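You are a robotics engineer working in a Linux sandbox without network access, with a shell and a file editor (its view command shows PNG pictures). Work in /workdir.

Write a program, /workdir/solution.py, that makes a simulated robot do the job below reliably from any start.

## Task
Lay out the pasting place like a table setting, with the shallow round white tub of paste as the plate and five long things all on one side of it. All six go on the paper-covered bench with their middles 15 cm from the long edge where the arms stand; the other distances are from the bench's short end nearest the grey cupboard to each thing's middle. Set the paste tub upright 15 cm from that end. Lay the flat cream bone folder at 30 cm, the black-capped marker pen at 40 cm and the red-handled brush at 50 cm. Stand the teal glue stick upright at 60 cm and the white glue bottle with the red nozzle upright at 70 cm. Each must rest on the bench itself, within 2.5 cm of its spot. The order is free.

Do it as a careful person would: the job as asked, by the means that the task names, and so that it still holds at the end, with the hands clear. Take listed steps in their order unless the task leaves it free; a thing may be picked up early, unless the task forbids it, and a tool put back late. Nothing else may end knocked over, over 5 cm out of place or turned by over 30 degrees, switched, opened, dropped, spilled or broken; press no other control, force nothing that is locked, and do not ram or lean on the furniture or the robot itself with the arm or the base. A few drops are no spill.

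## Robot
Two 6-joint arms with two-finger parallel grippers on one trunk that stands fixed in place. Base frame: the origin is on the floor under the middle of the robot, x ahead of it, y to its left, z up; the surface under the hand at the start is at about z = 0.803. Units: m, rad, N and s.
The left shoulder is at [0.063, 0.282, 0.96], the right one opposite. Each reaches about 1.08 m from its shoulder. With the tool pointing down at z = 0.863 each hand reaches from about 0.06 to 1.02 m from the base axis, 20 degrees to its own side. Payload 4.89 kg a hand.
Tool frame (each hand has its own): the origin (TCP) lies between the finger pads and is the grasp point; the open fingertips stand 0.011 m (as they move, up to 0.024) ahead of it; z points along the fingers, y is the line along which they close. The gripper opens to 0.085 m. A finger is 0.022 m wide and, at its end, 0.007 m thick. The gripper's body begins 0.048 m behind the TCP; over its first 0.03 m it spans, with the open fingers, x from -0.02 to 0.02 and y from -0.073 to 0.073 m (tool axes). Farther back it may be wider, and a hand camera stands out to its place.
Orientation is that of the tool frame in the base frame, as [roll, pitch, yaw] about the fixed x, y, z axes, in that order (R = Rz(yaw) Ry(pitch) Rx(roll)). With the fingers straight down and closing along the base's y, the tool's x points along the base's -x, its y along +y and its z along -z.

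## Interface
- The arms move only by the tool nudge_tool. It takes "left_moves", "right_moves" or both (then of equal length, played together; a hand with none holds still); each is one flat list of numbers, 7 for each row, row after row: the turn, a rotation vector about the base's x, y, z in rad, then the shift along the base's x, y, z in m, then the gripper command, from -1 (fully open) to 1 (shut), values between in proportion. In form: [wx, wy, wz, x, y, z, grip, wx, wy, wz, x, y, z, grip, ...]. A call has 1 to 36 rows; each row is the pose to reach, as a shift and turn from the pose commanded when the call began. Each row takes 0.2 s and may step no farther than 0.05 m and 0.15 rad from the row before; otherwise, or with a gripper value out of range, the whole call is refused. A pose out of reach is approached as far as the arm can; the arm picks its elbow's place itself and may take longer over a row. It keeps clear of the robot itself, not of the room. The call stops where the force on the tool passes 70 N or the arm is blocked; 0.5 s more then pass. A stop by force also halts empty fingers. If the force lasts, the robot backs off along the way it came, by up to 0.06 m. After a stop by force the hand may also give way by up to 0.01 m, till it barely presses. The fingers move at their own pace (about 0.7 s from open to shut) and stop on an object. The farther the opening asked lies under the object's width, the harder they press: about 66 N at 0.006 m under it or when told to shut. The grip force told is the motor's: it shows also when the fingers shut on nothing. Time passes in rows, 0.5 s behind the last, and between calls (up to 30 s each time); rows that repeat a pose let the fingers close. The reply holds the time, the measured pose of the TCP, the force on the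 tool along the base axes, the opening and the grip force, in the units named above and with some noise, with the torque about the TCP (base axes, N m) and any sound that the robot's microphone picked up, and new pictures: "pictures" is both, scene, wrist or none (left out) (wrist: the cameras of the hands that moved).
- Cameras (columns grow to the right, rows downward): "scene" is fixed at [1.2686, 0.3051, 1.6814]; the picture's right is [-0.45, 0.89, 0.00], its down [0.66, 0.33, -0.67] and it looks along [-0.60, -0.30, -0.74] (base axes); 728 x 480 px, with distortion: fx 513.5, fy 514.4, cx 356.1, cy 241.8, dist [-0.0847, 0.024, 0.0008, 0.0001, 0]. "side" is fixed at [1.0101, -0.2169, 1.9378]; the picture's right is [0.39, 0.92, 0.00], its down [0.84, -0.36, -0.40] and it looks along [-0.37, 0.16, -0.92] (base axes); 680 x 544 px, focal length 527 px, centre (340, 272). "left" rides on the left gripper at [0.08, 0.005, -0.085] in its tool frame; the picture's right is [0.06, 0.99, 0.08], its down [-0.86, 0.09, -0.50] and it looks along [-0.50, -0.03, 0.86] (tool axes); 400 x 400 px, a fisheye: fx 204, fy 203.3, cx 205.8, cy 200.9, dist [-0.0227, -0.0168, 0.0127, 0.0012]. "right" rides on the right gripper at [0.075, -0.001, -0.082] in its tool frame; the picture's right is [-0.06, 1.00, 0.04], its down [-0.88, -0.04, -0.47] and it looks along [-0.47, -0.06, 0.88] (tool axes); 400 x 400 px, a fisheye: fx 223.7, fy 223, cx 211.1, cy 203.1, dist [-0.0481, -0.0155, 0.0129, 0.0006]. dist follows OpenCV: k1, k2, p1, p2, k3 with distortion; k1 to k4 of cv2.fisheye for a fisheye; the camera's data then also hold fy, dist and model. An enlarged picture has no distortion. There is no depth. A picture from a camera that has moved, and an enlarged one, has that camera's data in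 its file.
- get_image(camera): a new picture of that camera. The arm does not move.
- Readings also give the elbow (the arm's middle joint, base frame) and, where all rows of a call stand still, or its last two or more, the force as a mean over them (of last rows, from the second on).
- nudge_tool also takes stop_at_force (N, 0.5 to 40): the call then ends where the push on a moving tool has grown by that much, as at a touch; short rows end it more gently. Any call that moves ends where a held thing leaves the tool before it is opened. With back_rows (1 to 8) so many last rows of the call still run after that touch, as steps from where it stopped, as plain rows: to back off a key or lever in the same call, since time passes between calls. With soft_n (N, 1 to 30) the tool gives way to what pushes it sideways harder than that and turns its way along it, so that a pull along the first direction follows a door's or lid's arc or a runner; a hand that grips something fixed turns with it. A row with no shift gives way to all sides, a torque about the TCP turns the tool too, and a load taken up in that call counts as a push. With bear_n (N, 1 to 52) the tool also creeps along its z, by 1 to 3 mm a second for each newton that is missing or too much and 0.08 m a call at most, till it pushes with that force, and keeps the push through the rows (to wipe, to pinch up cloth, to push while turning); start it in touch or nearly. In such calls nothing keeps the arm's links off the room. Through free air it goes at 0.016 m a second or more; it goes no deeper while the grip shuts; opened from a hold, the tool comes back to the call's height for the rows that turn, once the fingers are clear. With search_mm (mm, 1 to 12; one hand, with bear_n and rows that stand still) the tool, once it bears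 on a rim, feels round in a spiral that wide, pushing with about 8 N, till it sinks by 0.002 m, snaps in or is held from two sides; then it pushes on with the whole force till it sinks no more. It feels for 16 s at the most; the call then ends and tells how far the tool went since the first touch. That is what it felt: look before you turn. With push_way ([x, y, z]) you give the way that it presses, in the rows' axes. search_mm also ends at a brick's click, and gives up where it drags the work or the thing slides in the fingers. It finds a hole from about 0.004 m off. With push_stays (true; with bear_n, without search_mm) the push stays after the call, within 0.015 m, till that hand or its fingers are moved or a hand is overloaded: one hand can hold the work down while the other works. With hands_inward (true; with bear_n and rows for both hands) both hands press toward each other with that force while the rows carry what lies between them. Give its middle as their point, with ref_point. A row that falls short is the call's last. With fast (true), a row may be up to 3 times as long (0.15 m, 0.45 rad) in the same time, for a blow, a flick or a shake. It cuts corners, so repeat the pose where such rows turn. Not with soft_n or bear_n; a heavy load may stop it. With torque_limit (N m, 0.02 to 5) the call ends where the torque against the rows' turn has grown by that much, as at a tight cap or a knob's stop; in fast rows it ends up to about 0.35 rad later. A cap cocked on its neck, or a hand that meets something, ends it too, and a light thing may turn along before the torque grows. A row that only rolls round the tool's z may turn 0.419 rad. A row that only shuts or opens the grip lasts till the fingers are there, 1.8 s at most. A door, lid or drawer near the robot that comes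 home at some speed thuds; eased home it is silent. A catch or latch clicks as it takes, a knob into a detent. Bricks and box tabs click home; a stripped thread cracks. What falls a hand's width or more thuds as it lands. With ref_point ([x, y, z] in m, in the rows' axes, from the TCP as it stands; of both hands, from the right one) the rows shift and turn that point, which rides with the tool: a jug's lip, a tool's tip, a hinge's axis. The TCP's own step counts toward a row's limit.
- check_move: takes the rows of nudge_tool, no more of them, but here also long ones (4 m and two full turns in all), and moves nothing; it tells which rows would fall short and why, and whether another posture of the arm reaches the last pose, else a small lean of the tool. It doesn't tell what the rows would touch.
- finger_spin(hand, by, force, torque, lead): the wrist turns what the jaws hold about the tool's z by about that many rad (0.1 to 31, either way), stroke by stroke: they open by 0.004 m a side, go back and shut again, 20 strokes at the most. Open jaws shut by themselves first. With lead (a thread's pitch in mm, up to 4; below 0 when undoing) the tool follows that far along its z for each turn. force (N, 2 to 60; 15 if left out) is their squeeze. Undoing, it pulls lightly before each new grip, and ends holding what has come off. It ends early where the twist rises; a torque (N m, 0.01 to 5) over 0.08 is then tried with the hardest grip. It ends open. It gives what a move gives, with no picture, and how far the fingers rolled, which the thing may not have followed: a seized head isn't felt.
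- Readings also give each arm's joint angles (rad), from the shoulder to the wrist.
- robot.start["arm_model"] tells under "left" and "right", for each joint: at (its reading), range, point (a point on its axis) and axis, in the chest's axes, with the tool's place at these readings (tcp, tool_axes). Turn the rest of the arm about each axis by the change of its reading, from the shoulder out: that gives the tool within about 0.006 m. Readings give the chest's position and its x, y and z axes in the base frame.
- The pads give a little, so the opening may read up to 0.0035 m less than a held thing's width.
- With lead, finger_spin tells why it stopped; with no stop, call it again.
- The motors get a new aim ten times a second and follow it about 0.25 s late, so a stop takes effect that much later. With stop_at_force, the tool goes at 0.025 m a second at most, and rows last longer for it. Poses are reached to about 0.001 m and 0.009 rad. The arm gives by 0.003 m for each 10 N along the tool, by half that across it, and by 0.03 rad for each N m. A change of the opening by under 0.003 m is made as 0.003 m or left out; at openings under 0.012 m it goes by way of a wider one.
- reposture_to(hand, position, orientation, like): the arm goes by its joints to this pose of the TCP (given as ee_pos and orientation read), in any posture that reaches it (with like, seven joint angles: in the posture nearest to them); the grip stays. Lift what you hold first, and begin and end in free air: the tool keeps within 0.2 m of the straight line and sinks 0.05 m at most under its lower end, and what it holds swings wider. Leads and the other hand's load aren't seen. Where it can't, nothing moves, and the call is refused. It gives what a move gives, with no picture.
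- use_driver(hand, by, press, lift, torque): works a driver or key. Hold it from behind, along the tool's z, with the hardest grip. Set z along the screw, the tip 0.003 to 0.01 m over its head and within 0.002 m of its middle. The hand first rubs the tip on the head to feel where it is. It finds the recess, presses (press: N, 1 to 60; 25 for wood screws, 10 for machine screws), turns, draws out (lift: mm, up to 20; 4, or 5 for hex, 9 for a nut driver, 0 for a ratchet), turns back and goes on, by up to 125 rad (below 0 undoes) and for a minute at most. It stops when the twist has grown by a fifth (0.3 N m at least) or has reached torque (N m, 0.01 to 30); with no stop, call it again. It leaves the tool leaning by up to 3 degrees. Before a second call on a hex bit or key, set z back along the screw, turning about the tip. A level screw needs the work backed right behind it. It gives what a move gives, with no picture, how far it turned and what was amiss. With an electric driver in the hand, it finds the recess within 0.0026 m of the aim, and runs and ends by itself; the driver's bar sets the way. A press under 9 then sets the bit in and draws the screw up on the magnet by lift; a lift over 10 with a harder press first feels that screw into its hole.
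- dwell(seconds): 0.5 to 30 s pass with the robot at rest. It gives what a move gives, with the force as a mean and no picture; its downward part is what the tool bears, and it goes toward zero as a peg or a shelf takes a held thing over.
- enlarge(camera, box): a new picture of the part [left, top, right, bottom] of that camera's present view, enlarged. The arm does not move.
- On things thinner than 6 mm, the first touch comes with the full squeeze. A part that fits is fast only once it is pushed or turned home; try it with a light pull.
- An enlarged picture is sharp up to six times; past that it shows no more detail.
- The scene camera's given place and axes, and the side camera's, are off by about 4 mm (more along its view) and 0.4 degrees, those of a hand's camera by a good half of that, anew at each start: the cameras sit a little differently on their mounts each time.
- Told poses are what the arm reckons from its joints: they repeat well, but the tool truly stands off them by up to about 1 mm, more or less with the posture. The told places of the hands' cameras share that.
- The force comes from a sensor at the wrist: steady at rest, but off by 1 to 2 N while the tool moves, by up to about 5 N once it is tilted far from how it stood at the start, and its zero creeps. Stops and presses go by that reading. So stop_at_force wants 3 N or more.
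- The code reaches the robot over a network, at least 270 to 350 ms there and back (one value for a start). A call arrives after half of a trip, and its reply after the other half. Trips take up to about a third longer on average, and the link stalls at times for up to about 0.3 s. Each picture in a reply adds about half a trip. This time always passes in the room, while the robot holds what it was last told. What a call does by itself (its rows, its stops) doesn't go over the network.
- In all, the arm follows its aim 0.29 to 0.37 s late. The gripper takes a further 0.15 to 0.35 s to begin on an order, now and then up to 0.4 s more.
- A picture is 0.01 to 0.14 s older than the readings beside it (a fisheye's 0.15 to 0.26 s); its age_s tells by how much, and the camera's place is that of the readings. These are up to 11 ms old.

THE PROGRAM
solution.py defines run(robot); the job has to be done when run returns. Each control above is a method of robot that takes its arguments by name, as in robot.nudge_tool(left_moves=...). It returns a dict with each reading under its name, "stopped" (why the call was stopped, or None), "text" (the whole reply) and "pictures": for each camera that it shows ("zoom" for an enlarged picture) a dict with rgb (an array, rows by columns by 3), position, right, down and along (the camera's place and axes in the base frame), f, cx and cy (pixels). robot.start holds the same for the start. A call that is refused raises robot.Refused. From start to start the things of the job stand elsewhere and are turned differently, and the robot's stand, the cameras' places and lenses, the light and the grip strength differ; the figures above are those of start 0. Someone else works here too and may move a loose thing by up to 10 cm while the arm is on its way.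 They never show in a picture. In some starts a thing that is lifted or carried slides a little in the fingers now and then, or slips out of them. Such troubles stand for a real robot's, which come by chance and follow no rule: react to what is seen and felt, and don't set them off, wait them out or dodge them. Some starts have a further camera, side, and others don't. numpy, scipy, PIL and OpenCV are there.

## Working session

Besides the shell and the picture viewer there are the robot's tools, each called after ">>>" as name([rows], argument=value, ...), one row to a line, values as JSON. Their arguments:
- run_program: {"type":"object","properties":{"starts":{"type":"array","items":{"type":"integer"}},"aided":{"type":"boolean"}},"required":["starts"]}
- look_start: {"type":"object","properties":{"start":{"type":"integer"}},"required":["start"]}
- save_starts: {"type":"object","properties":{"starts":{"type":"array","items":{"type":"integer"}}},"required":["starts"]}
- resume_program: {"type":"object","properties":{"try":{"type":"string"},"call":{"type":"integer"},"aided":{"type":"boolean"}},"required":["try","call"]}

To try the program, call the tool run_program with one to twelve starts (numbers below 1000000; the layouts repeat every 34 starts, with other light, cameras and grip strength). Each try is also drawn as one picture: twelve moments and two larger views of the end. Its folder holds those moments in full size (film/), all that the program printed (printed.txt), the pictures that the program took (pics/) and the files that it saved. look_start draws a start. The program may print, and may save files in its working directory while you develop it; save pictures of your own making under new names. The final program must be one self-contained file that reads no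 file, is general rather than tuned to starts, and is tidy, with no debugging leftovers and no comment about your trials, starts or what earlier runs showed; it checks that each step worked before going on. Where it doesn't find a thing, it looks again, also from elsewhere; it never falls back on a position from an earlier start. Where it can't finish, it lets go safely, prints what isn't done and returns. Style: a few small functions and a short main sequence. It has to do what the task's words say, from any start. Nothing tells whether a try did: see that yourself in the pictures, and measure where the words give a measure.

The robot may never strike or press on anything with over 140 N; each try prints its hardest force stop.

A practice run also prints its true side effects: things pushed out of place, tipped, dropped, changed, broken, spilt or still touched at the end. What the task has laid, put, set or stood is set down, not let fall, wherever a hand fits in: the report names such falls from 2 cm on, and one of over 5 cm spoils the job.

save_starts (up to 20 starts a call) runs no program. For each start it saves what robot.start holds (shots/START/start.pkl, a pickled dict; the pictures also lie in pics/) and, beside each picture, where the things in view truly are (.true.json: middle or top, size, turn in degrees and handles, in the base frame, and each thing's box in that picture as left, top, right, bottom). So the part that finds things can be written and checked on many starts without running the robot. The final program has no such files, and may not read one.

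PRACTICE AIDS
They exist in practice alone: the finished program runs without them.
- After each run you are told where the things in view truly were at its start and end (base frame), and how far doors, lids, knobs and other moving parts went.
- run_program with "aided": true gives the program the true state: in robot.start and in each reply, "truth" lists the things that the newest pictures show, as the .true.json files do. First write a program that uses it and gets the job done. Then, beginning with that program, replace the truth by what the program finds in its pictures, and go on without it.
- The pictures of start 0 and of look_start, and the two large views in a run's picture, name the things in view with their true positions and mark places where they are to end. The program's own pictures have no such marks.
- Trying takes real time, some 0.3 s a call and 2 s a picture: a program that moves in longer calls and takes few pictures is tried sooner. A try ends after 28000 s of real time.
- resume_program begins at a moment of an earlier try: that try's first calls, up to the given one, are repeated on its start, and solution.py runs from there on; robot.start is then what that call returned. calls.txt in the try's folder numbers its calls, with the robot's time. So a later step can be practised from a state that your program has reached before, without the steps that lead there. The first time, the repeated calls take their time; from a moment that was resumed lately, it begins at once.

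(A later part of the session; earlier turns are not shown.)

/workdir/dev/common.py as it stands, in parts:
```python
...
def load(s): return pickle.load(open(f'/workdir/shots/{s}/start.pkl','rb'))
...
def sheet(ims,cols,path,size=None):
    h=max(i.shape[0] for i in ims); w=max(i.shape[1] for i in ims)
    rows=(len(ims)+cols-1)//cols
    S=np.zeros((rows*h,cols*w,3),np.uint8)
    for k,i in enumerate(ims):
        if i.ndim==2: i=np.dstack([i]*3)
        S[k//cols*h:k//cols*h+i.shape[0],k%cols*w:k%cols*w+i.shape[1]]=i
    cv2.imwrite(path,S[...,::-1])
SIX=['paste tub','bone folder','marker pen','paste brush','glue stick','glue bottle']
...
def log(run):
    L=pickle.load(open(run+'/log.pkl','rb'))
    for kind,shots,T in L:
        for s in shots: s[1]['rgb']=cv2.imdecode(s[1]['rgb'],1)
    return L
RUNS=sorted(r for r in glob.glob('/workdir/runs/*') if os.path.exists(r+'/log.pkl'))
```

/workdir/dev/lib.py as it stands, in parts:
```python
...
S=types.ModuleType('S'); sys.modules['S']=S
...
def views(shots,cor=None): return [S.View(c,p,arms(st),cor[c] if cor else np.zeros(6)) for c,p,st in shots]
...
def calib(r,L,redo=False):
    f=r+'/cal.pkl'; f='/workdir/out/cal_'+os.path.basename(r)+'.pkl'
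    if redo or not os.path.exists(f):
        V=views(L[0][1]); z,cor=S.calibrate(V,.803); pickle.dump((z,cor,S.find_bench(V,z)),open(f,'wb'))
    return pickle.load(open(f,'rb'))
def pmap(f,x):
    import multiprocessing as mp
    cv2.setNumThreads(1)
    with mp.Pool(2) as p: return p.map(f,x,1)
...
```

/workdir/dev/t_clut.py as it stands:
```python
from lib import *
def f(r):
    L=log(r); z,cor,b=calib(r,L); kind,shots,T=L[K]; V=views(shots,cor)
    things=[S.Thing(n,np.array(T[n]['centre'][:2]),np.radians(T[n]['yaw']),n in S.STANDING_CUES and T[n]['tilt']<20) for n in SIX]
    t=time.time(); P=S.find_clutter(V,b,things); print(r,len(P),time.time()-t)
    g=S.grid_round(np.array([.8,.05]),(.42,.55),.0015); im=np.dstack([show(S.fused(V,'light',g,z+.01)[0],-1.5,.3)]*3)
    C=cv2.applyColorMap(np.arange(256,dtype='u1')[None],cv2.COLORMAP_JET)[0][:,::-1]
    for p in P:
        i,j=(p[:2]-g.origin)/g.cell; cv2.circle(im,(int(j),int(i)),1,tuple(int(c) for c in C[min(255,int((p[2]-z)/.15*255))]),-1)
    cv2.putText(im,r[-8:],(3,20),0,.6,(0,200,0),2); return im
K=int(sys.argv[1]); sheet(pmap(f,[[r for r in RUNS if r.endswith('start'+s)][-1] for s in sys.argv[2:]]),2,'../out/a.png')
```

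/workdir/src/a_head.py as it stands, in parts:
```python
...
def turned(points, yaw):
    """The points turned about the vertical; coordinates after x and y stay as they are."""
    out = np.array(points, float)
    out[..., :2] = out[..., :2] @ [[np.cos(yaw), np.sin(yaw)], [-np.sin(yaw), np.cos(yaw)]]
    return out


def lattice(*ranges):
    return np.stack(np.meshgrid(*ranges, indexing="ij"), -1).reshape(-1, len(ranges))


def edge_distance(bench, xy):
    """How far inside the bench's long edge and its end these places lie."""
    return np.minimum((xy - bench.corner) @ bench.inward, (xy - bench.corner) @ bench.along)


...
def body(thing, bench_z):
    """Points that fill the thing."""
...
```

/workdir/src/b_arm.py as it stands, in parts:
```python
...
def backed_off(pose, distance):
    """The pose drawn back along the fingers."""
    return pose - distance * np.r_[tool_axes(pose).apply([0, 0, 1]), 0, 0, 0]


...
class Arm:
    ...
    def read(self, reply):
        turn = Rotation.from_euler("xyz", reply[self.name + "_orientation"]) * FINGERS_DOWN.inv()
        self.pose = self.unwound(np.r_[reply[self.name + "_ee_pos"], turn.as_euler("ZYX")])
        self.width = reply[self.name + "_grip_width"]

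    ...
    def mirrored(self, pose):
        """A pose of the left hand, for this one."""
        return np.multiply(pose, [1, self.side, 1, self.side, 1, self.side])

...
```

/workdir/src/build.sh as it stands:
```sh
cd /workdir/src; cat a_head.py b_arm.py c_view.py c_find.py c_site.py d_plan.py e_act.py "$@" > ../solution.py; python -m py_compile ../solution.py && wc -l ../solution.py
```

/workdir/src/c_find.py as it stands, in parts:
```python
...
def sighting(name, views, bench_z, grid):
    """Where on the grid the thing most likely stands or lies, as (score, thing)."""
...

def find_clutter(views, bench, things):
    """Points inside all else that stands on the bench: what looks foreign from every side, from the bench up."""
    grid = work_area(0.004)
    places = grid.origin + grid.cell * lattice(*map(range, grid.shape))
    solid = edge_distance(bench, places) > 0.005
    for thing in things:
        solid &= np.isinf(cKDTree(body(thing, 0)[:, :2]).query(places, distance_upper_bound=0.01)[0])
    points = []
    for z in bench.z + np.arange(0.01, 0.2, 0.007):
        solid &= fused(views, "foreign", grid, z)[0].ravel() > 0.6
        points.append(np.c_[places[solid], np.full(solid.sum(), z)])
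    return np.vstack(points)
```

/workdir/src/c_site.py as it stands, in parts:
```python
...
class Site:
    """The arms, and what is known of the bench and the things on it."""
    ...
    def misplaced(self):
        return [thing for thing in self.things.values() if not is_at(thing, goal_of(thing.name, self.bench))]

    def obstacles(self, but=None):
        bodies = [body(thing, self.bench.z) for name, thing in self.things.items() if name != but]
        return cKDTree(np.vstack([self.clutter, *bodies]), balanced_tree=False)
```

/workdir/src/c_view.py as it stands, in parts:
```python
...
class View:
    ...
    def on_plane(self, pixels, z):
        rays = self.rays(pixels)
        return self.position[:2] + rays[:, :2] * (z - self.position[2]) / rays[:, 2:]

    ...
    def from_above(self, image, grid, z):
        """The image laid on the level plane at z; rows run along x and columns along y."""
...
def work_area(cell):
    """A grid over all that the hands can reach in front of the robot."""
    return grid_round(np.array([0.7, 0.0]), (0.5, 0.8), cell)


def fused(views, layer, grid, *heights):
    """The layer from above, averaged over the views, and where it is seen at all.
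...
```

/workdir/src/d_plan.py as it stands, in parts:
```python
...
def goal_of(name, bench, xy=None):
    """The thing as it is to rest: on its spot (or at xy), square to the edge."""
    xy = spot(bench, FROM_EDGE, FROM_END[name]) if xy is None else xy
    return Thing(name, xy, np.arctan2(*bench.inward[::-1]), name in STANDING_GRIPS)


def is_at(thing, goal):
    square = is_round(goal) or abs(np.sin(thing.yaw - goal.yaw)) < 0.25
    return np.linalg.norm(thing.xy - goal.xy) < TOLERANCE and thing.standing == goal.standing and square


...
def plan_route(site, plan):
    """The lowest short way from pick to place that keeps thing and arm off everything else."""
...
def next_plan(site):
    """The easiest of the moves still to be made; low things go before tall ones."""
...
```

```bash
cd /workdir/runs; cat 008_start23/trace.txt | cut -c1-200; echo; grep -h "near\|Look\|STOP" 008_start{18,10,4}/trace.txt | cut -c1-200
```

```text
    survey | tub 0.73 e2 | folder 0.68 e1 | pen 0.77 e2 | brush 0.77 e2 | stick 0.81 e1 | bottle 0.82 e1 cpu 12.7 call 21
goto paste tub left cost 1.69 grip (0, -0.0535, 0.036) open 0.023 [0.758 0.481 0.848 0.262 0.    0.15 ] [0.584 0.382 0.848 0.322 0.    0.15 ] cpu 1.3
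    paste tub | tub 0.75 e2 | folder 0.70 e1 | pen 0.78 e3 | brush 0.79 e2 | stick 0.77 e1 | bottle 0.79 e1 cpu 0.9 call 25
PLAN paste tub left cost 0.86 grip (0, -0.0535, 0.036) open 0.023 [0.757 0.481 0.848 0.262 0.    0.15 ] [0.584 0.382 0.848 0.322 0.    0.15 ] cpu 1.1
    near paste tub | tub 0.54 e2 | folder 0.70 e1 | pen 0.78 e2 | brush 0.79 e2 | stick 0.77 e1 | bottle 0.79 e0 cpu 1.0 call 30
  lift 0.015 via [0. 0.] cpu 0.0 pick dz -0.0002 w 0.0032 set dz 0.0004 w 0.0032
    paste tub | tub 0.74 e1 | folder 0.69 e0 | pen 0.79 e2 | brush 0.78 e2 | stick 0.77 e1 | bottle 0.79 e0 cpu 1.0 call 39
goto bone folder left cost 2.14 grip (0, 0, 0.003) open 0.051 [ 0.96   0.142  0.822 -0.227 -0.2    0.   ] [ 0.57   0.285  0.822  0.06  -0.2    0.   ] cpu 1.1
    bone folder | tub 0.66 e1 | folder 0.72 e1 | pen 0.77 e2 | brush 0.81 e3 | stick 0.76 e1 | bottle 0.79 e0 cpu 1.0 call 43
PLAN bone folder left cost 1.29 grip (0, 0, 0.003) open 0.051 [ 0.961  0.142  0.822 -0.209 -0.2    0.   ] [ 0.57   0.285  0.822  0.06  -0.2    0.   ] cpu 1.1
    near bone folder | tub 0.64 e1 | folder 0.72 e1 | pen 0.78 e2 | brush 0.72 e3 | stick 0.76 e1 | bottle 0.79 e1 cpu 1.0 call 48
  lift 0.015 via [-0.21 -0.14] cpu 0.8 pick dz -0.0013 w 0.0212 STOP 53 stopped in row 6 (left hand): the held thing left the tool; the commanded pose is now the measured one
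Looking again: the bone folder slipped out of the fingers.
    survey | tub 0.70 e1 | folder 0.69 e1 | pen 0.77 e2 | brush 0.77 e2 | stick 0.81 e1 | bottle 0.82 e1 cpu 10.0 call 76
goto bone folder left cost 1.55 grip (0, 0, 0.003) open 0.051 [ 0.611  0.082  0.82  -0.105  0.     0.   ] [0.575 0.286 0.82  0.06  0.    0.   ] cpu 1.7
    bone folder | tub 0.61 e2 | folder 0.76 e1 | pen 0.78 e3 | brush 0.80 e2 | stick 0.77 e1 | bottle 0.79 e1 cpu 0.9 call 80
PLAN bone folder left cost 0.69 grip (0, 0, 0.003) open 0.051 [ 0.61   0.081  0.82  -0.105  0.     0.   ] [0.575 0.286 0.82  0.06  0.    0.   ] cpu 1.3
    near bone folder | tub 0.60 e2 | folder 0.66 e1 | pen 0.78 e2 | brush 0.78 e2 | stick 0.77 e1 | bottle 0.79 e0 cpu 1.0 call 85
  lift 0.015 via [ 0.   -0.07] cpu 0.0 pick dz -0.0018 w 0.0212 set dz -0.0016 w 0.0212
    bone folder | tub 0.65 e1 | folder 0.74 e1 | pen 0.79 e2 | brush 0.77 e2 | stick 0.77 e1 | bottle 0.79 e0 cpu 1.0 call 96
goto paste brush left cost 1.61 grip (-0.033, 0, 0.008) open 0.052 [0.817 0.203 0.82  0.07  0.    0.   ] [0.62  0.088 0.82  0.06  0.    0.   ] cpu 1.4
    paste brush | tub 0.56 e1 | folder 0.67 e0 | pen 0.78 e2 | brush 0.79 e3 | stick 0.77 e1 | bottle 0.79 e0 cpu 0.9 call 100
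PLAN paste brush left cost 0.81 grip (-0.033, 0, 0.008) open 0.052 [0.818 0.202 0.82  0.052 0.    0.   ] [0.62  0.088 0.82  0.06  0.    0.   ] cpu 1.3
    near paste brush | tub 0.43 e1 | folder 0.66 e1 | pen 0.78 e3 | brush 0.68 e3 | stick 0.76 e1 | bottle 0.79 e1 cpu 0.9 call 105
  lift 0.015 via [ 0. -0.] cpu 0.0 pick dz -0.0017 w 0.0241 set dz -0.0015 w 0.0241
    paste brush | tub 0.62 e2 | folder 0.72 e0 | pen 0.78 e2 | brush 0.78 e2 | stick 0.77 e1 | bottle 0.79 e0 cpu 1.0 call 116
goto glue stick left cost 1.74 grip (0, 0, 0.07) open 0.054 [0.807 0.005 0.873 0.    0.    0.   ] [ 0.593 -0.014  0.873 -0.464  0.     0.   ] cpu 1.4
    glue stick | tub 0.63 e2 | folder 0.71 e1 | pen 0.77 e2 | brush 0.76 e2 | stick 0.79 e1 | bottle 0.79 e0 cpu 0.9 call 120
PLAN glue stick left cost 0.94 grip (0, 0, 0.07) open 0.054 [ 0.807  0.005  0.873 -0.     0.     0.   ] [ 0.593 -0.014  0.873 -0.464  0.     0.   ] cpu 1.1
    near glue stick | tub 0.61 e1 | folder 0.71 e1 | pen 0.73 e3 | brush 0.72 e3 | stick 0.81 e1 | bottle 0.79 e0 cpu 1.0 call 125
  lift 0.015 via [ 0. -0.] cpu 0.0 pick dz 0.0000 w 0.0248 set dz 0.0001 w 0.0248
    glue stick | tub 0.60 e1 | folder 0.67 e0 | pen 0.79 e3 | brush 0.75 e2 | stick 0.77 e2 | bottle 0.80 e1 cpu 1.0 call 134
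goto glue bottle right cost 1.53 grip (0, 0, 0.141) open 0.058 [ 0.671 -0.23   0.951 -0.     0.     0.   ] [ 0.599 -0.114  0.951  0.06   0.     0.   ] cpu 1.0
    glue bottle | tub 0.60 e2 | folder 0.65 e1 | pen 0.78 e2 | brush 0.78 e1 | stick 0.79 e1 | bottle 0.84 e1 cpu 1.0 call 139
PLAN glue bottle right cost 0.68 grip (0, 0, 0.141) open 0.058 [ 0.672 -0.231  0.951 -0.     0.     0.   ] [ 0.599 -0.114  0.951  0.06   0.     0.   ] cpu 1.1
    near glue bottle | tub 0.58 e2 | folder 0.65 e1 | pen 0.78 e2 | brush 0.78 e1 | stick 0.80 e1 | bottle 0.79 e0 cpu 1.0 call 144
  lift 0.015 via [ 0. -0.] cpu 0.0 pick dz 0.0005 w 0.0295 set dz 0.0007 w 0.0295
    glue bottle | tub 0.59 e1 | folder 0.65 e0 | pen 0.78 e2 | brush 0.78 e2 | stick 0.81 e1 | bottle 0.84 e1 cpu 1.0 call 153
goto marker pen left cost 2.75 grip (0, 0, 0.009) open 0.047 [ 0.893 -0.003  0.823 -1.449 -0.35   0.   ] [ 0.574  0.185  0.823  0.06  -0.35   0.   ] cpu 1.1
    marker pen | tub 0.65 e1 | folder 0.71 e1 | pen 0.71 e3 | brush 0.72 e1 | stick 0.79 e1 | bottle 0.80 e1 cpu 1.0 call 159
PLAN marker pen left cost 1.75 grip (0, 0, 0.009) open 0.047 [ 0.893 -0.004  0.823 -1.449 -0.35   0.   ] [ 0.574  0.185  0.823  0.06  -0.35   0.   ] cpu 0.1
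    near marker pen | tub 0.67 e1 | folder 0.51 e2 | pen 0.70 e3 | brush 0.74 e1 | stick 0.79 e1 | bottle 0.80 e1 cpu 1.0 call 164
  lift 0.015 via [0.   0.07] cpu 0.1 pick dz -0.0017 w 0.0169 set dz -0.0018 w 0.0169
    marker pen | tub 0.61 e2 | folder 0.72 e0 | pen 0.73 e1 | brush 0.72 e1 | stick 0.79 e1 | bottle 0.81 e1 cpu 1.1 call 176
    survey | tub 0.69 e1 | folder 0.68 e0 | pen 0.78 e1 | brush 0.78 e1 | stick 0.80 e1 | bottle 0.82 e2 cpu 9.9 call 196
All six things are in place.

    near paste tub | tub 0.57 e1 | folder 0.72 e2 | pen 0.80 e1 | brush 0.79 e4 | stick 0.82 e3 | bottle 0.83 e2 cpu 1.0 call 30
    near bone folder | tub 0.68 e0 | folder 0.80 e2 | pen 0.79 e1 | brush 0.60 e3 | stick 0.81 e4 | bottle 0.84 e2 cpu 1.0 call 48
    near marker pen | tub 0.66 e1 | folder 0.70 e1 | pen 0.70 e2 | brush 0.80 e3 | stick 0.81 e4 | bottle 0.83 e1 cpu 1.0 call 69
    near paste brush | tub 0.63 e1 | folder 0.71 e1 | pen 0.83 e1 | brush 0.75 e4 | stick 0.81 e4 | bottle 0.84 e2 cpu 1.0 call 90
    near glue bottle | tub 0.67 e1 | folder 0.68 e1 | pen 0.81 e1 | brush 0.79 e2 | stick 0.82 e3 | bottle 0.77 e2 cpu 1.0 call 112
    near glue stick | tub 0.67 e1 | folder 0.68 e0 | pen 0.80 e1 | brush 0.80 e2 | stick 0.73 e3 | bottle 0.84 e2 cpu 1.0 call 130
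    near paste tub | tub 0.64 e2 | folder 0.70 e1 | pen 0.80 e1 | brush 0.79 e2 | stick 0.80 e0 | bottle 0.83 e1 cpu 1.0 call 30
    near bone folder | tub 0.76 e0 | folder 0.72 e1 | pen 0.80 e1 | brush 0.61 e1 | stick 0.80 e1 | bottle 0.83 e1 cpu 1.0 call 48
    near paste brush | tub 0.40 e1 | folder 0.68 e0 | pen 0.80 e1 | brush 0.80 e2 | stick 0.80 e1 | bottle 0.83 e1 cpu 1.0 call 68
    near glue stick | tub 0.62 e1 | folder 0.69 e1 | pen 0.80 e0 | brush 0.79 e2 | stick 0.83 e2 | bottle 0.76 e1 cpu 1.0 call 89
    near marker pen | tub 0.60 e2 | folder 0.71 e1 | pen 0.74 e2 | brush 0.79 e2 | stick 0.78 e1 | bottle 0.76 e1 cpu 1.0 call 107
    near glue bottle | tub 0.60 e2 | folder 0.70 e1 | pen 0.81 e1 | brush 0.78 e2 | stick 0.81 e1 | bottle 0.76 e0 cpu 0.9 call 127
    near paste tub | tub 0.64 e1 | folder 0.64 e1 | pen 0.75 e2 | brush 0.79 e2 | stick 0.80 e2 | bottle 0.80 e1 cpu 1.0 call 30
    near bone folder | tub 0.71 e2 | folder 0.65 e1 | pen 0.65 e2 | brush 0.77 e2 | stick 0.79 e1 | bottle 0.80 e1 cpu 1.0 call 48
    near marker pen | tub 0.69 e2 | folder 0.61 e1 | pen 0.76 e2 | brush 0.79 e3 | stick 0.80 e1 | bottle 0.81 e1 cpu 1.0 call 69
    near glue stick | tub 0.69 e2 | folder 0.61 e1 | pen 0.81 e1 | brush 0.77 e3 | stick 0.82 e1 | bottle 0.80 e0 cpu 1.0 call 111
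    near glue bottle | tub 0.70 e2 | folder 0.59 e1 | pen 0.80 e1 | brush 0.79 e2 | stick 0.74 e2 | bottle 0.80 e1 cpu 1.0 call 129
```

View /workdir/runs/008_start18/film.png

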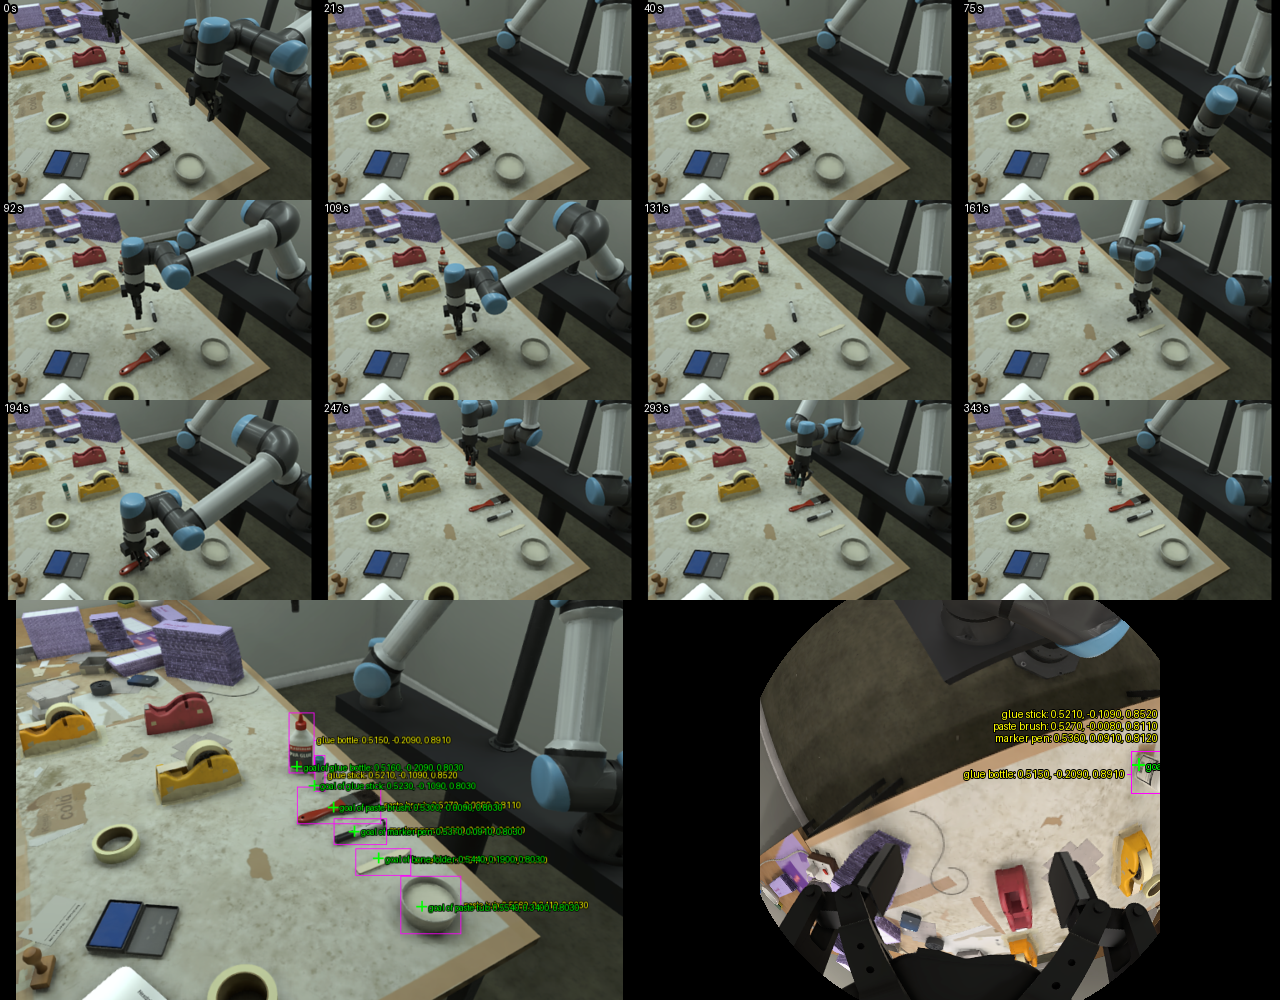

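```bash
cd /workdir/runs; ls 008_start18 008_start18/film; ls 008_start18/pics | tail -5; cat 008_start18/printed.txt; tail -3 008_start18/calls.txt | cut -c1-250; grep -h "PLAN\|lift" 008_start{18,4}/trace.txt | cut -c1-200
```

```text
008_start18:
calls.txt
film
film.png
log.pkl
pics
printed.txt
solution.py
trace.txt

008_start18/film:
00_0s.png
01_21s.png
02_40s.png
03_75s.png
04_92s.png
05_109s.png
06_131s.png
07_161s.png
08_194s.png
09_247s.png
10_293s.png
11_343s.png
193_zoom.png
195_zoom.json
195_zoom.png
196_zoom.json
196_zoom.png
real 404 s ['All six things are in place.']
160 342.3 s nudge_tool
161 342.6 s enlarge
162 343.2 s enlarge
PLAN paste tub left cost 0.65 grip (0, 0.0535, 0.036) open 0.023 [ 0.67   0.401  0.857  0.262  0.    -0.15 ] [ 0.544  0.396  0.857  0.192  0.    -0.15 ] cpu 1.0
  lift 0.015 via [0. 0.] cpu 0.0 pick dz 0.0004 w 0.0042 set dz 0.0005 w 0.0042
PLAN bone folder left cost 0.82 grip (0, 0, 0.003) open 0.051 [ 0.746  0.069  0.829 -0.349  0.     0.   ] [ 0.544  0.191  0.829 -0.07   0.     0.   ] cpu 0.9
  lift 0.015 via [ 0. -0.] cpu 0.0 pick dz -0.0005 w 0.0213 set dz -0.0010 w 0.0213
PLAN marker pen right cost 0.98 grip (0, 0, 0.009) open 0.047 [0.63  0.002 0.829 1.169 0.    0.   ] [ 0.537  0.091  0.829 -0.07   0.     0.   ] cpu 0.4
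  lift 0.015 via [ 0. -0.] cpu 0.0 pick dz -0.0004 w 0.0167 set dz -0.0006 w 0.0167
PLAN paste brush left cost 0.85 grip (-0.033, 0, 0.008) open 0.052 [0.83  0.22  0.829 0.105 0.    0.   ] [ 0.563 -0.011  0.829 -0.07   0.     0.   ] cpu 0.4
  lift 0.015 via [ 0.07 -0.07] cpu 0.1 pick dz -0.0005 w 0.0239 set dz -0.0004 w 0.0236
PLAN glue bottle right cost 0.58 grip (0, 0, 0.141) open 0.058 [ 0.59  -0.4    0.959 -0.262  0.     0.   ] [ 0.516 -0.208  0.959 -0.07   0.     0.   ] cpu 0.3
  lift 0.015 via [0. 0.] cpu 0.0 pick dz -0.0002 w 0.0296 set dz 0.0002 w 0.0296
PLAN glue stick right cost 1.26 grip (0, 0, 0.07) open 0.054 [ 0.949 -0.322  0.882  0.    -0.2    0.   ] [ 0.522 -0.109  0.882  0.454 -0.2    0.   ] cpu 0.1
  lift 0.090 via [0.14 0.07] cpu 4.5 pick dz -0.0000 w 0.0243 set dz -0.0005 w 0.0243
PLAN paste tub left cost 0.76 grip (0, 0.0535, 0.036) open 0.023 [ 0.77   0.39   0.854  0.262  0.    -0.15 ] [ 0.626  0.353  0.854  0.156  0.    -0.15 ] cpu 1.9
  lift 0.015 via [0. 0.] cpu 0.0 pick dz -0.0003 w 0.0049 set dz -0.0002 w 0.0049
PLAN bone folder left cost 0.93 grip (-0.02, 0, 0.003) open 0.051 [ 0.686 -0.002  0.826 -0.105  0.     0.   ] [ 0.639  0.146  0.826 -0.106  0.     0.   ] cpu 1.7
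  lift 0.015 via [ 0. -0.] cpu 0.0 pick dz -0.0008 w 0.0209 set dz -0.0009 w 0.0209
PLAN marker pen right cost 0.94 grip (0, 0, 0.009) open 0.047 [ 0.635 -0.109  0.826  1.187  0.     0.   ] [ 0.608  0.048  0.826 -0.106  0.     0.   ] cpu 0.3
  lift 0.015 via [ 0. -0.] cpu 0.0 pick dz -0.0015 w 0.0165 set dz -0.0016 w 0.0165
PLAN paste brush left cost 1.07 grip (0.036, 0, 0.008) open 0.081 [ 0.812  0.097  0.822 -0.297  0.     0.   ] [ 0.562 -0.047  0.822 -0.106  0.     0.   ] cpu 0.3
  lift 0.015 via [ 0.07 -0.07] cpu 0.1 pick dz -0.0004 w 0.0513 set dz -0.0003 w 0.0508
PLAN glue stick right cost 0.87 grip (0, 0, 0.07) open 0.054 [ 0.881 -0.241  0.879 -0.     0.     0.   ] [ 0.587 -0.15   0.879  0.156  0.     0.   ] cpu 0.1
  lift 0.015 via [ 0. -0.] cpu 0.0 pick dz 0.0004 w 0.0249 set dz 0.0005 w 0.0249
PLAN glue bottle right cost 0.64 grip (0, 0, 0.141) open 0.058 [ 0.636 -0.484  0.957  0.     0.     0.   ] [ 0.576 -0.25   0.957  0.156  0.     0.   ] cpu 0.0
  lift 0.015 via [0. 0.] cpu 0.0 pick dz 0.0009 w 0.0296 set dz 0.0009 w 0.0296
```

```bash
cd /workdir/dev; export OPENBLAS_NUM_THREADS=1; cat > t_mask.py <<'E'
from lib import *
r=[r for r in RUNS if r.endswith('start'+sys.argv[1])][-1]; L=log(r); z,cor,b=calib(r,L); shots=L[0][1]; V=views(shots,cor); ims=[]
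for v,s in zip(V,shots):
    im=s[1]['rgb'].copy(); m=(v.layers['foreign']>.5).astype('u1')
    im[m>0]=im[m>0]*.6+np.array([100,0,100]); ims.append(cv2.resize(im,(400,int(400*im.shape[0]/im.shape[1])),interpolation=cv2.INTER_AREA))
sheet(ims,4,'../out/a.png')
E
python t_mask.py 18
```

```text
(no output)
```

View /workdir/out/a.png

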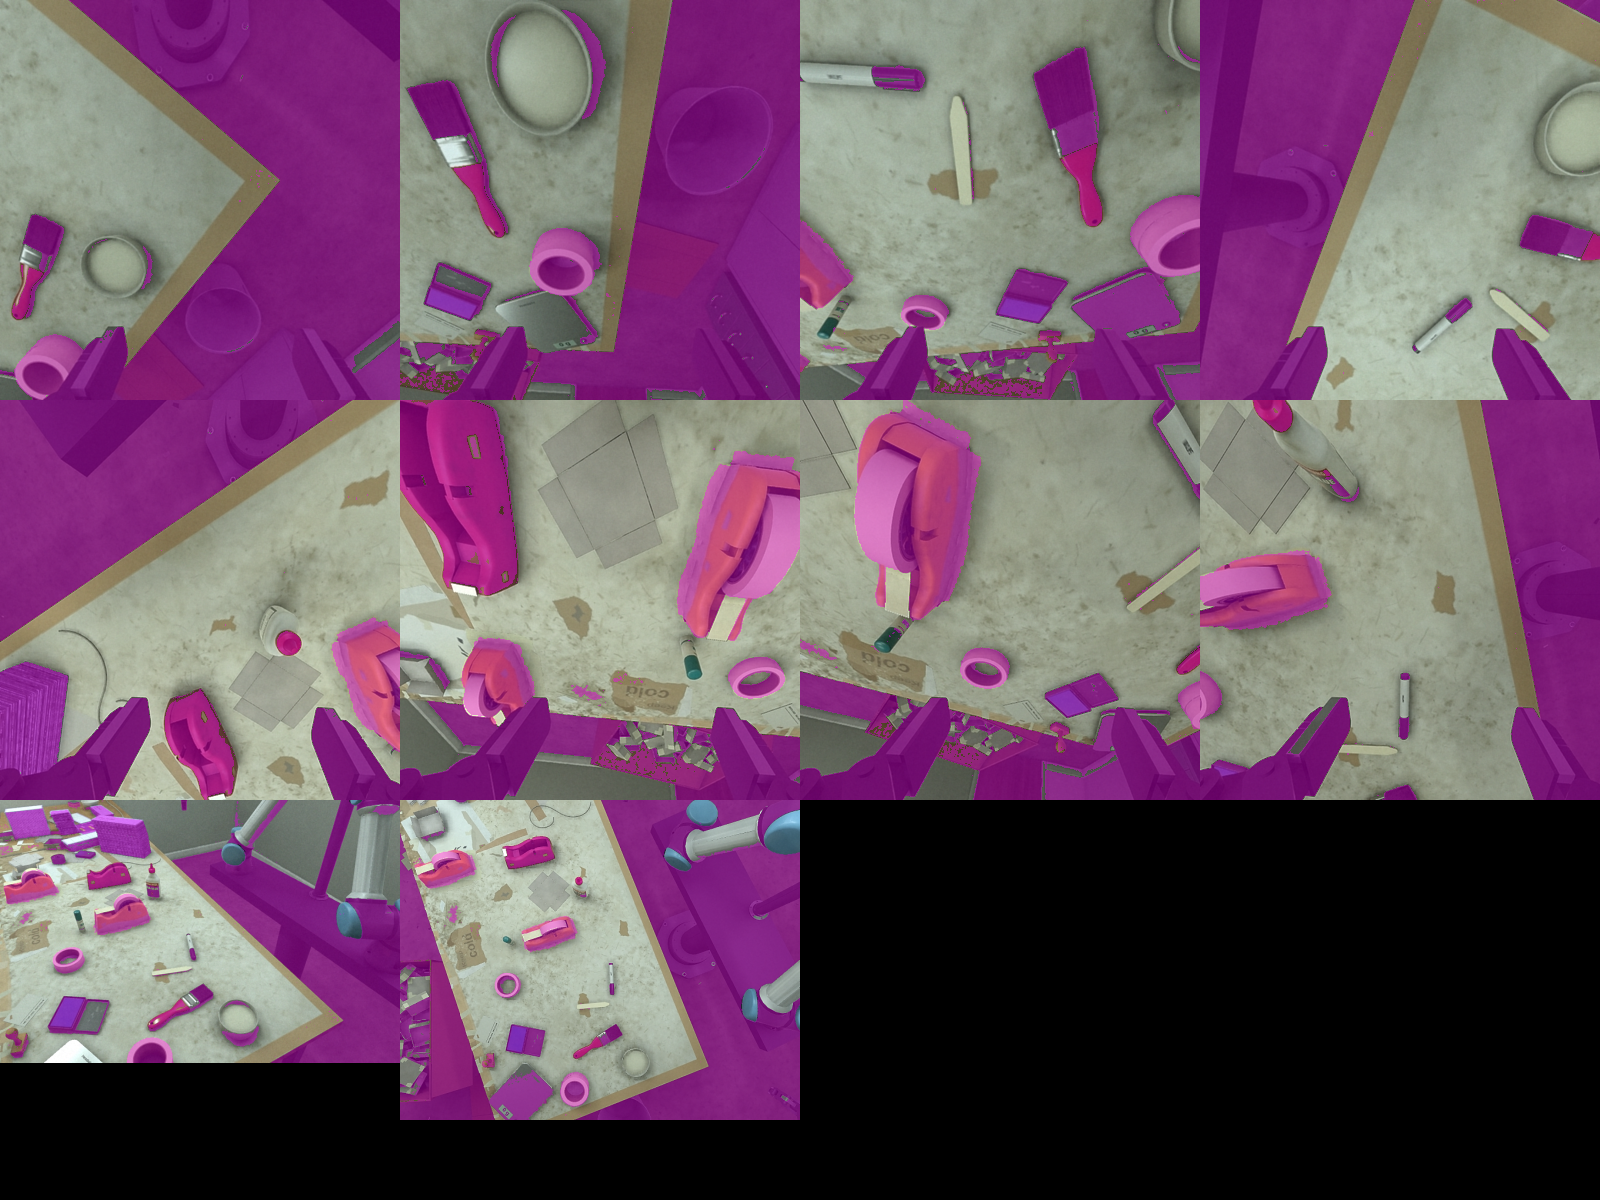

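```bash
cd /workdir/src; export OPENBLAS_NUM_THREADS=1
python - <<'E'
s=open('c_find.py').read()
i=s.index('def find_clutter')
s=s[:i]+'''def find_clutter(views, bench, things):
    """Points inside all else on the bench: over what looks foreign, up to where a view sees past it."""
    grid, disc = work_area(0.004), cv2.getStructuringElement(cv2.MORPH_ELLIPSE, (11, 11))

    def filled(foreign):
        return cv2.morphologyEx(foreign, cv2.MORPH_CLOSE, disc).ravel()

    places = grid.origin + grid.cell * lattice(*map(range, grid.shape))
    solid = (filled(fused(views, "foreign", grid, bench.z + 0.01)[0]) > 0.6) & (edge_distance(bench, places) > 0.005)
    for thing in things:
        solid &= np.isinf(cKDTree(body(thing, 0)[:, :2]).query(places, distance_upper_bound=0.01)[0])
    points = []
    for z in bench.z + np.arange(0.01, 0.2, 0.006):
        points.append(np.c_[places[solid], np.full(solid.sum(), z)])
        for view in views:
            solid &= filled(cv2.dilate(1 - view.from_above((1 - view.layers["foreign"]) * (view.weight > 0), grid, z), None)) > 0.3
    return np.vstack(points)


'''
open('c_find.py','w').write(s)
E
cd ../dev; python t_clut.py 0 18 24 19 21
```

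```text
(no output)
```

View /workdir/out/a.png

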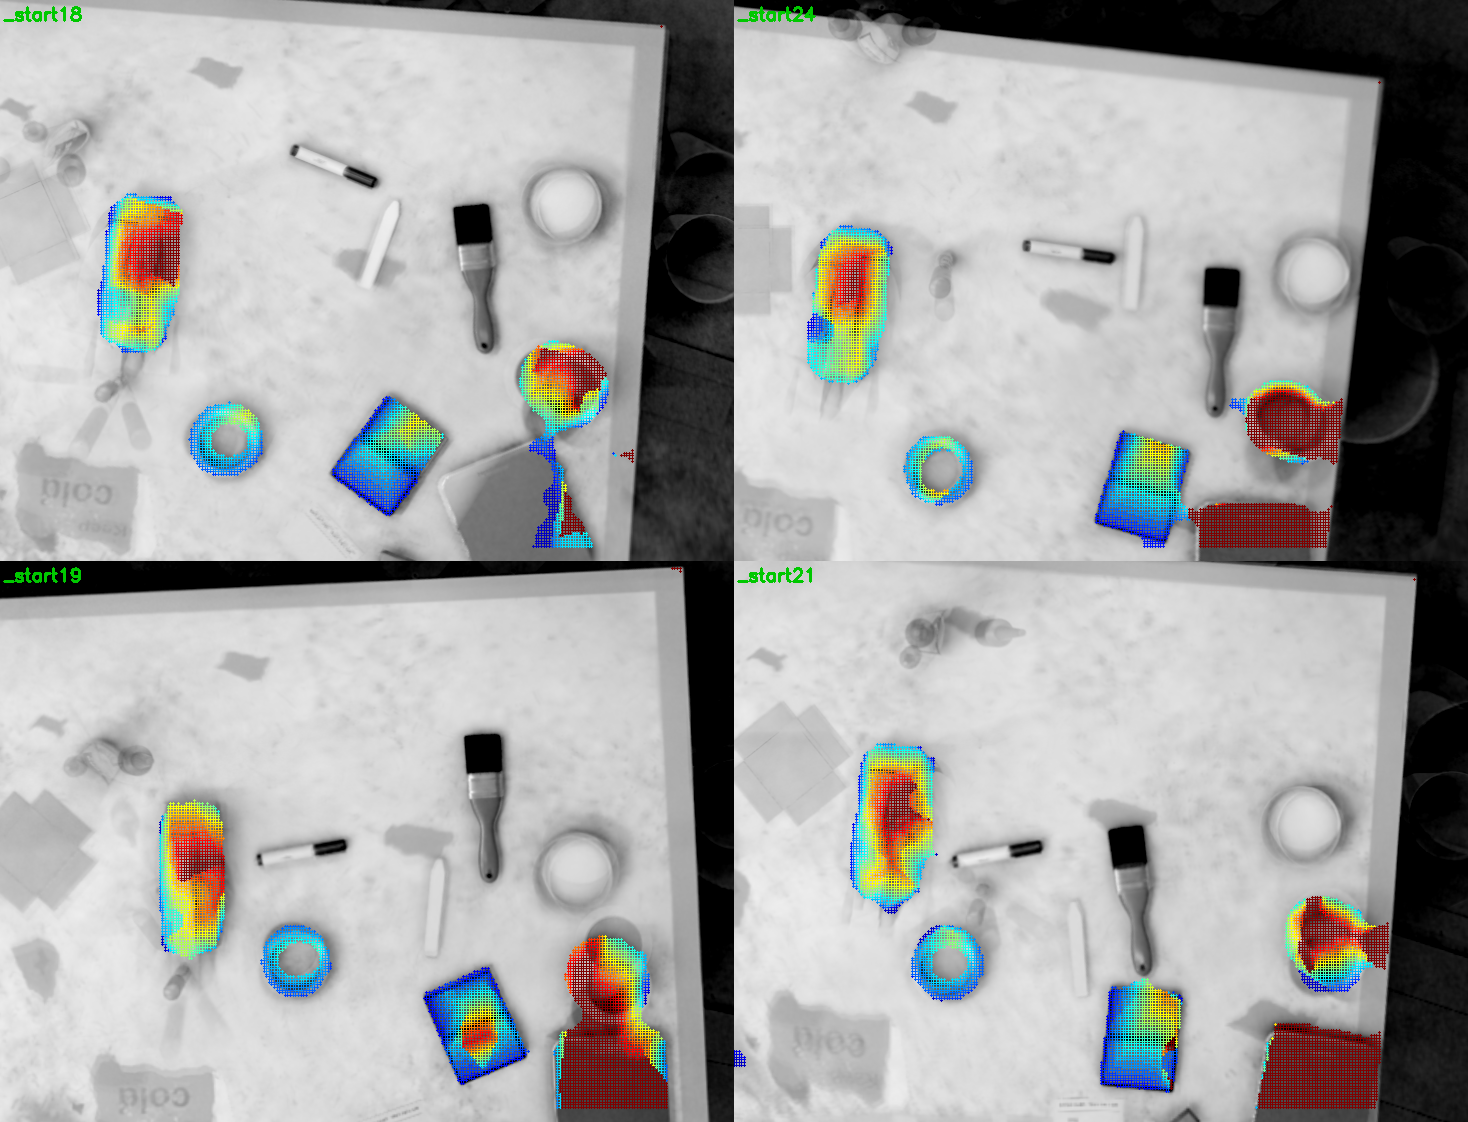

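```bash
cd /workdir/src; export OPENBLAS_NUM_THREADS=1
python - <<'E'
s=open('c_find.py').read()
i=s.index('def find_clutter')
s=s[:i]+'''def background(view, bench):
    """The pixels that show the bare bench or the dark floor beside it."""
    height, width = view.weight.shape
    places = view.on_plane(lattice(range(height), range(width))[:, ::-1], bench.z)
    floor = view.layers["dark"] * (edge_distance(bench, places).reshape(height, width) < 0.005)
    return np.maximum(1 - view.layers["foreign"], floor) * (view.weight > 0)


def find_clutter(views, bench, things):
    """Points inside all else on the bench: over what looks foreign, up to where a view sees past it."""
    grid, disc = work_area(0.004), cv2.getStructuringElement(cv2.MORPH_ELLIPSE, (11, 11))
    places = grid.origin + grid.cell * np.stack(np.indices(grid.shape), -1)
    solid = (fused(views, "foreign", grid, bench.z + 0.01)[0] > 0.6) & (edge_distance(bench, places) > 0.01)
    for thing in things:
        solid &= np.isinf(cKDTree(body(thing, 0)[:, :2]).query(places, distance_upper_bound=0.01)[0])
    solid = cv2.morphologyEx(cv2.medianBlur(solid.astype(np.uint8), 3), cv2.MORPH_CLOSE, disc) > 0
    backgrounds = [background(view, bench) for view in views]
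    points = []
    for z in bench.z + np.arange(0.01, 0.2, 0.006):
        points.append(np.c_[places[solid], np.full(solid.sum(), z)])
        for view, free in zip(views, backgrounds):
            solid &= cv2.morphologyEx(cv2.erode(view.from_above(free, grid, z), None), cv2.MORPH_OPEN, disc) < 0.7
    return np.vstack(points)


'''
open('c_find.py','w').write(s)
E
cd ../dev; python t_clut.py 0 18 24 19 21
```

```text
/workdir/runs/007_start24 100147 0.7576630115509033
/workdir/runs/007_start19 128239 0.7149536609649658
```

View /workdir/out/a.png

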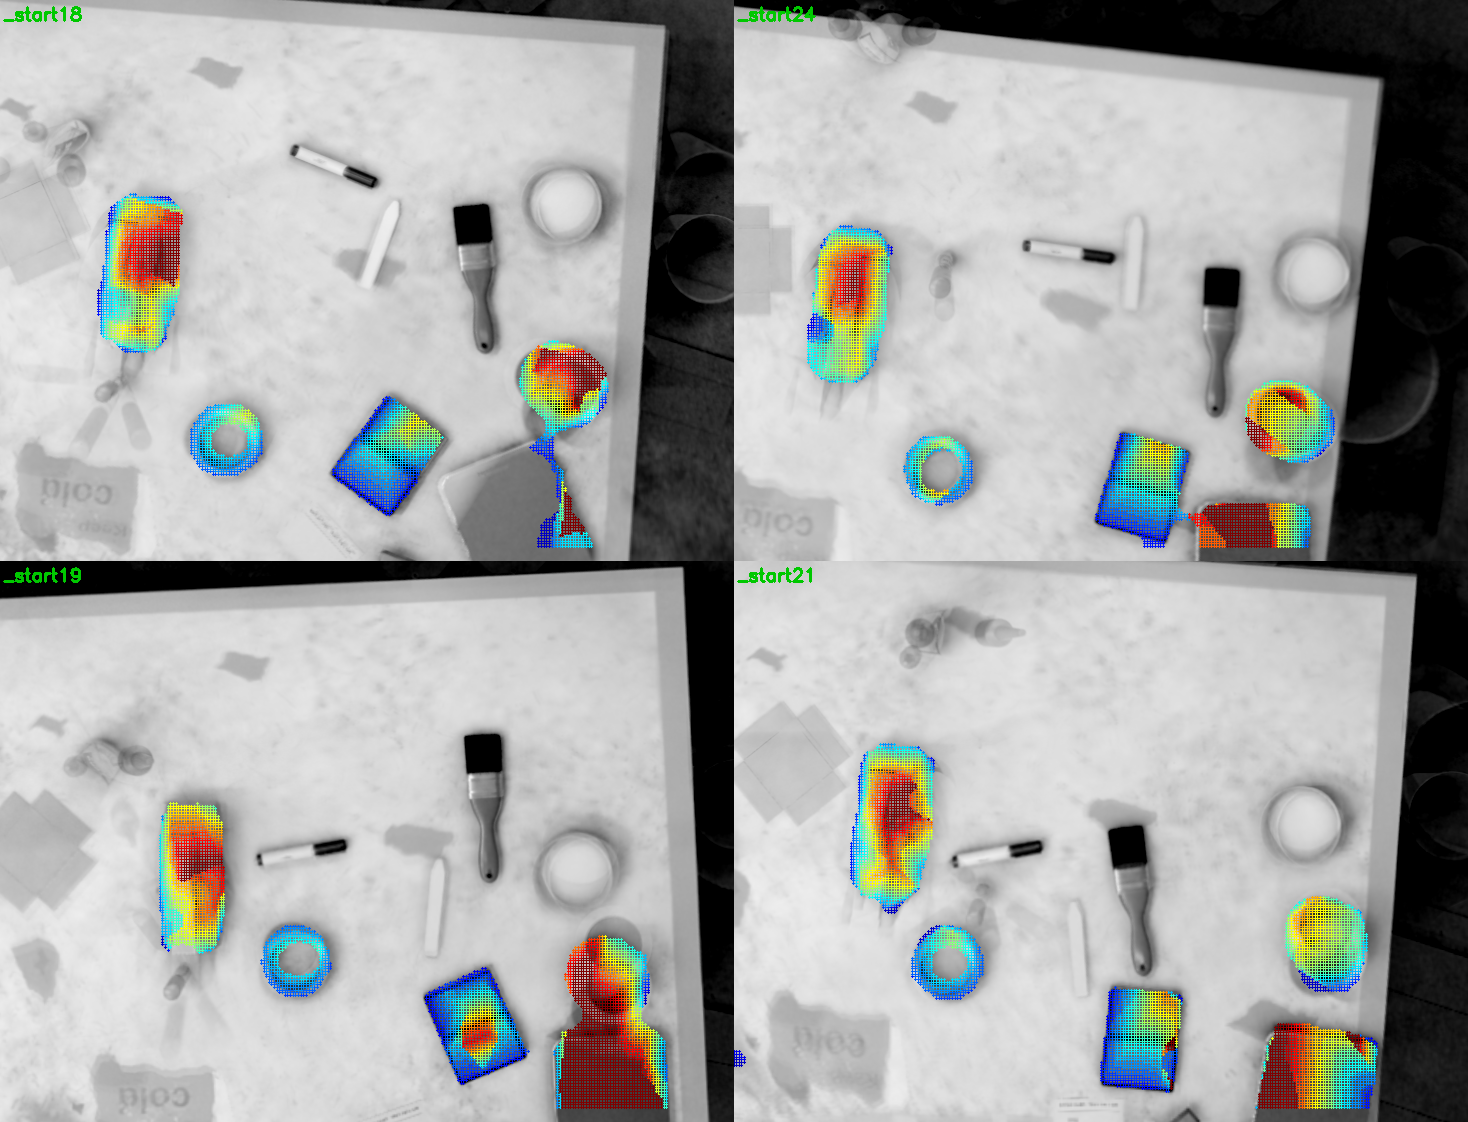

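```bash
cd /workdir/dev; export OPENBLAS_NUM_THREADS=1; cat > t_plan.py <<'E'
from lib import *
def scene(r):
    f='/workdir/out/scene_'+os.path.basename(r)+'.pkl'
    if not os.path.exists(f):
        L=log(r); z,cor,b=calib(r,L); V=views(L[0][1],cor)
        th={n:S.sighting(n,V,z,S.work_area(.0025))[1] for n in SIX}
        pickle.dump((b,th,S.find_clutter(V,b,th.values())),open(f,'wb'))
    return pickle.load(open(f,'rb'))
def make(r,seed):
    s=S.Site(Rb); s.bench,s.things,s.clutter=scene(r); rng=np.random.default_rng(seed+1000*int(r.split('start')[-1])); who=''
    for a in s.arms: a.pose=a.mirrored([0.33,0.55,1.15,0.5,0,0])
    if seed:
        who=SIX[seed%6]; O=s.obstacles(who); O=S.cKDTree(O.data[:,:2]); t=s.things[who]
        for _ in range(100):
            n=t._replace(xy=t.xy+S.turned([rng.uniform(.05,.1),0],rng.uniform(0,7)),yaw=t.yaw+rng.uniform(-.3,.3)); B=S.body(n,0)[:,:2]
            if O.query(B)[0].min()>GAP and S.edge_distance(s.bench,B).min()>0: s.things[who]=n; break
    return s,who
GAP=float(os.environ.get('GAP',.008))
def f(a):
    r,seed=a; s,who=make(r,seed); out=[]; t0=time.time()
    try:
        for k in range(12):
            if not s.misplaced(): break
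            p=S.next_plan(s); R=S.plan_route(s,p); lift=max(q[2] for q in R)-max(p.pick[2],p.place[2])
            if lift>.036: out.append('%s lift %.2f'%(p.thing.name,lift))
            if p.cost>4.5: out.append('%s cost %.1f'%(p.thing.name,p.cost))
            if not S.is_at(p.goal,S.goal_of(p.thing.name,s.bench)): out.append('aside '+p.thing.name)
            s.things[p.thing.name]=p.goal; p.arm.pose=S.backed_off(p.place,.1)
        else: out.append('ENDLESS')
    except S.Trouble as e: out.append('TROUBLE '+str(e))
    return r[-11:],seed,who,out,round(time.time()-t0)
if __name__=='__main__':
    by={int(r.split('start')[-1])%34:r for r in RUNS if len(sys.argv)<4 or sys.argv[3] in r}
    pmap(scene,list(by.values()))
    R=pmap(f,[(r,k) for r in by.values() for k in range(int(sys.argv[1]),int(sys.argv[2]))])
    for x in R:
        if x[3]: print(*x)
    print(len(R),'cases; mean cpu',np.mean([x[4] for x in R]))
E
time python t_plan.py 0 7
```

```text
007_start19 0  ['glue stick lift 0.09'] 11
007_start19 1 bone folder ['glue stick lift 0.09'] 11
007_start19 2 marker pen ['glue stick lift 0.09'] 11
007_start19 3 paste brush ['glue stick lift 0.09'] 12
007_start19 4 glue stick ['glue stick lift 0.06'] 11
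007_start19 5 glue bottle ['glue stick lift 0.09'] 11
007_start19 6 paste tub ['glue stick lift 0.09'] 12
119 cases; mean cpu 7.1344537815126055
real	8m41.980s
user	16m56.442s
sys	0m5.617s
```

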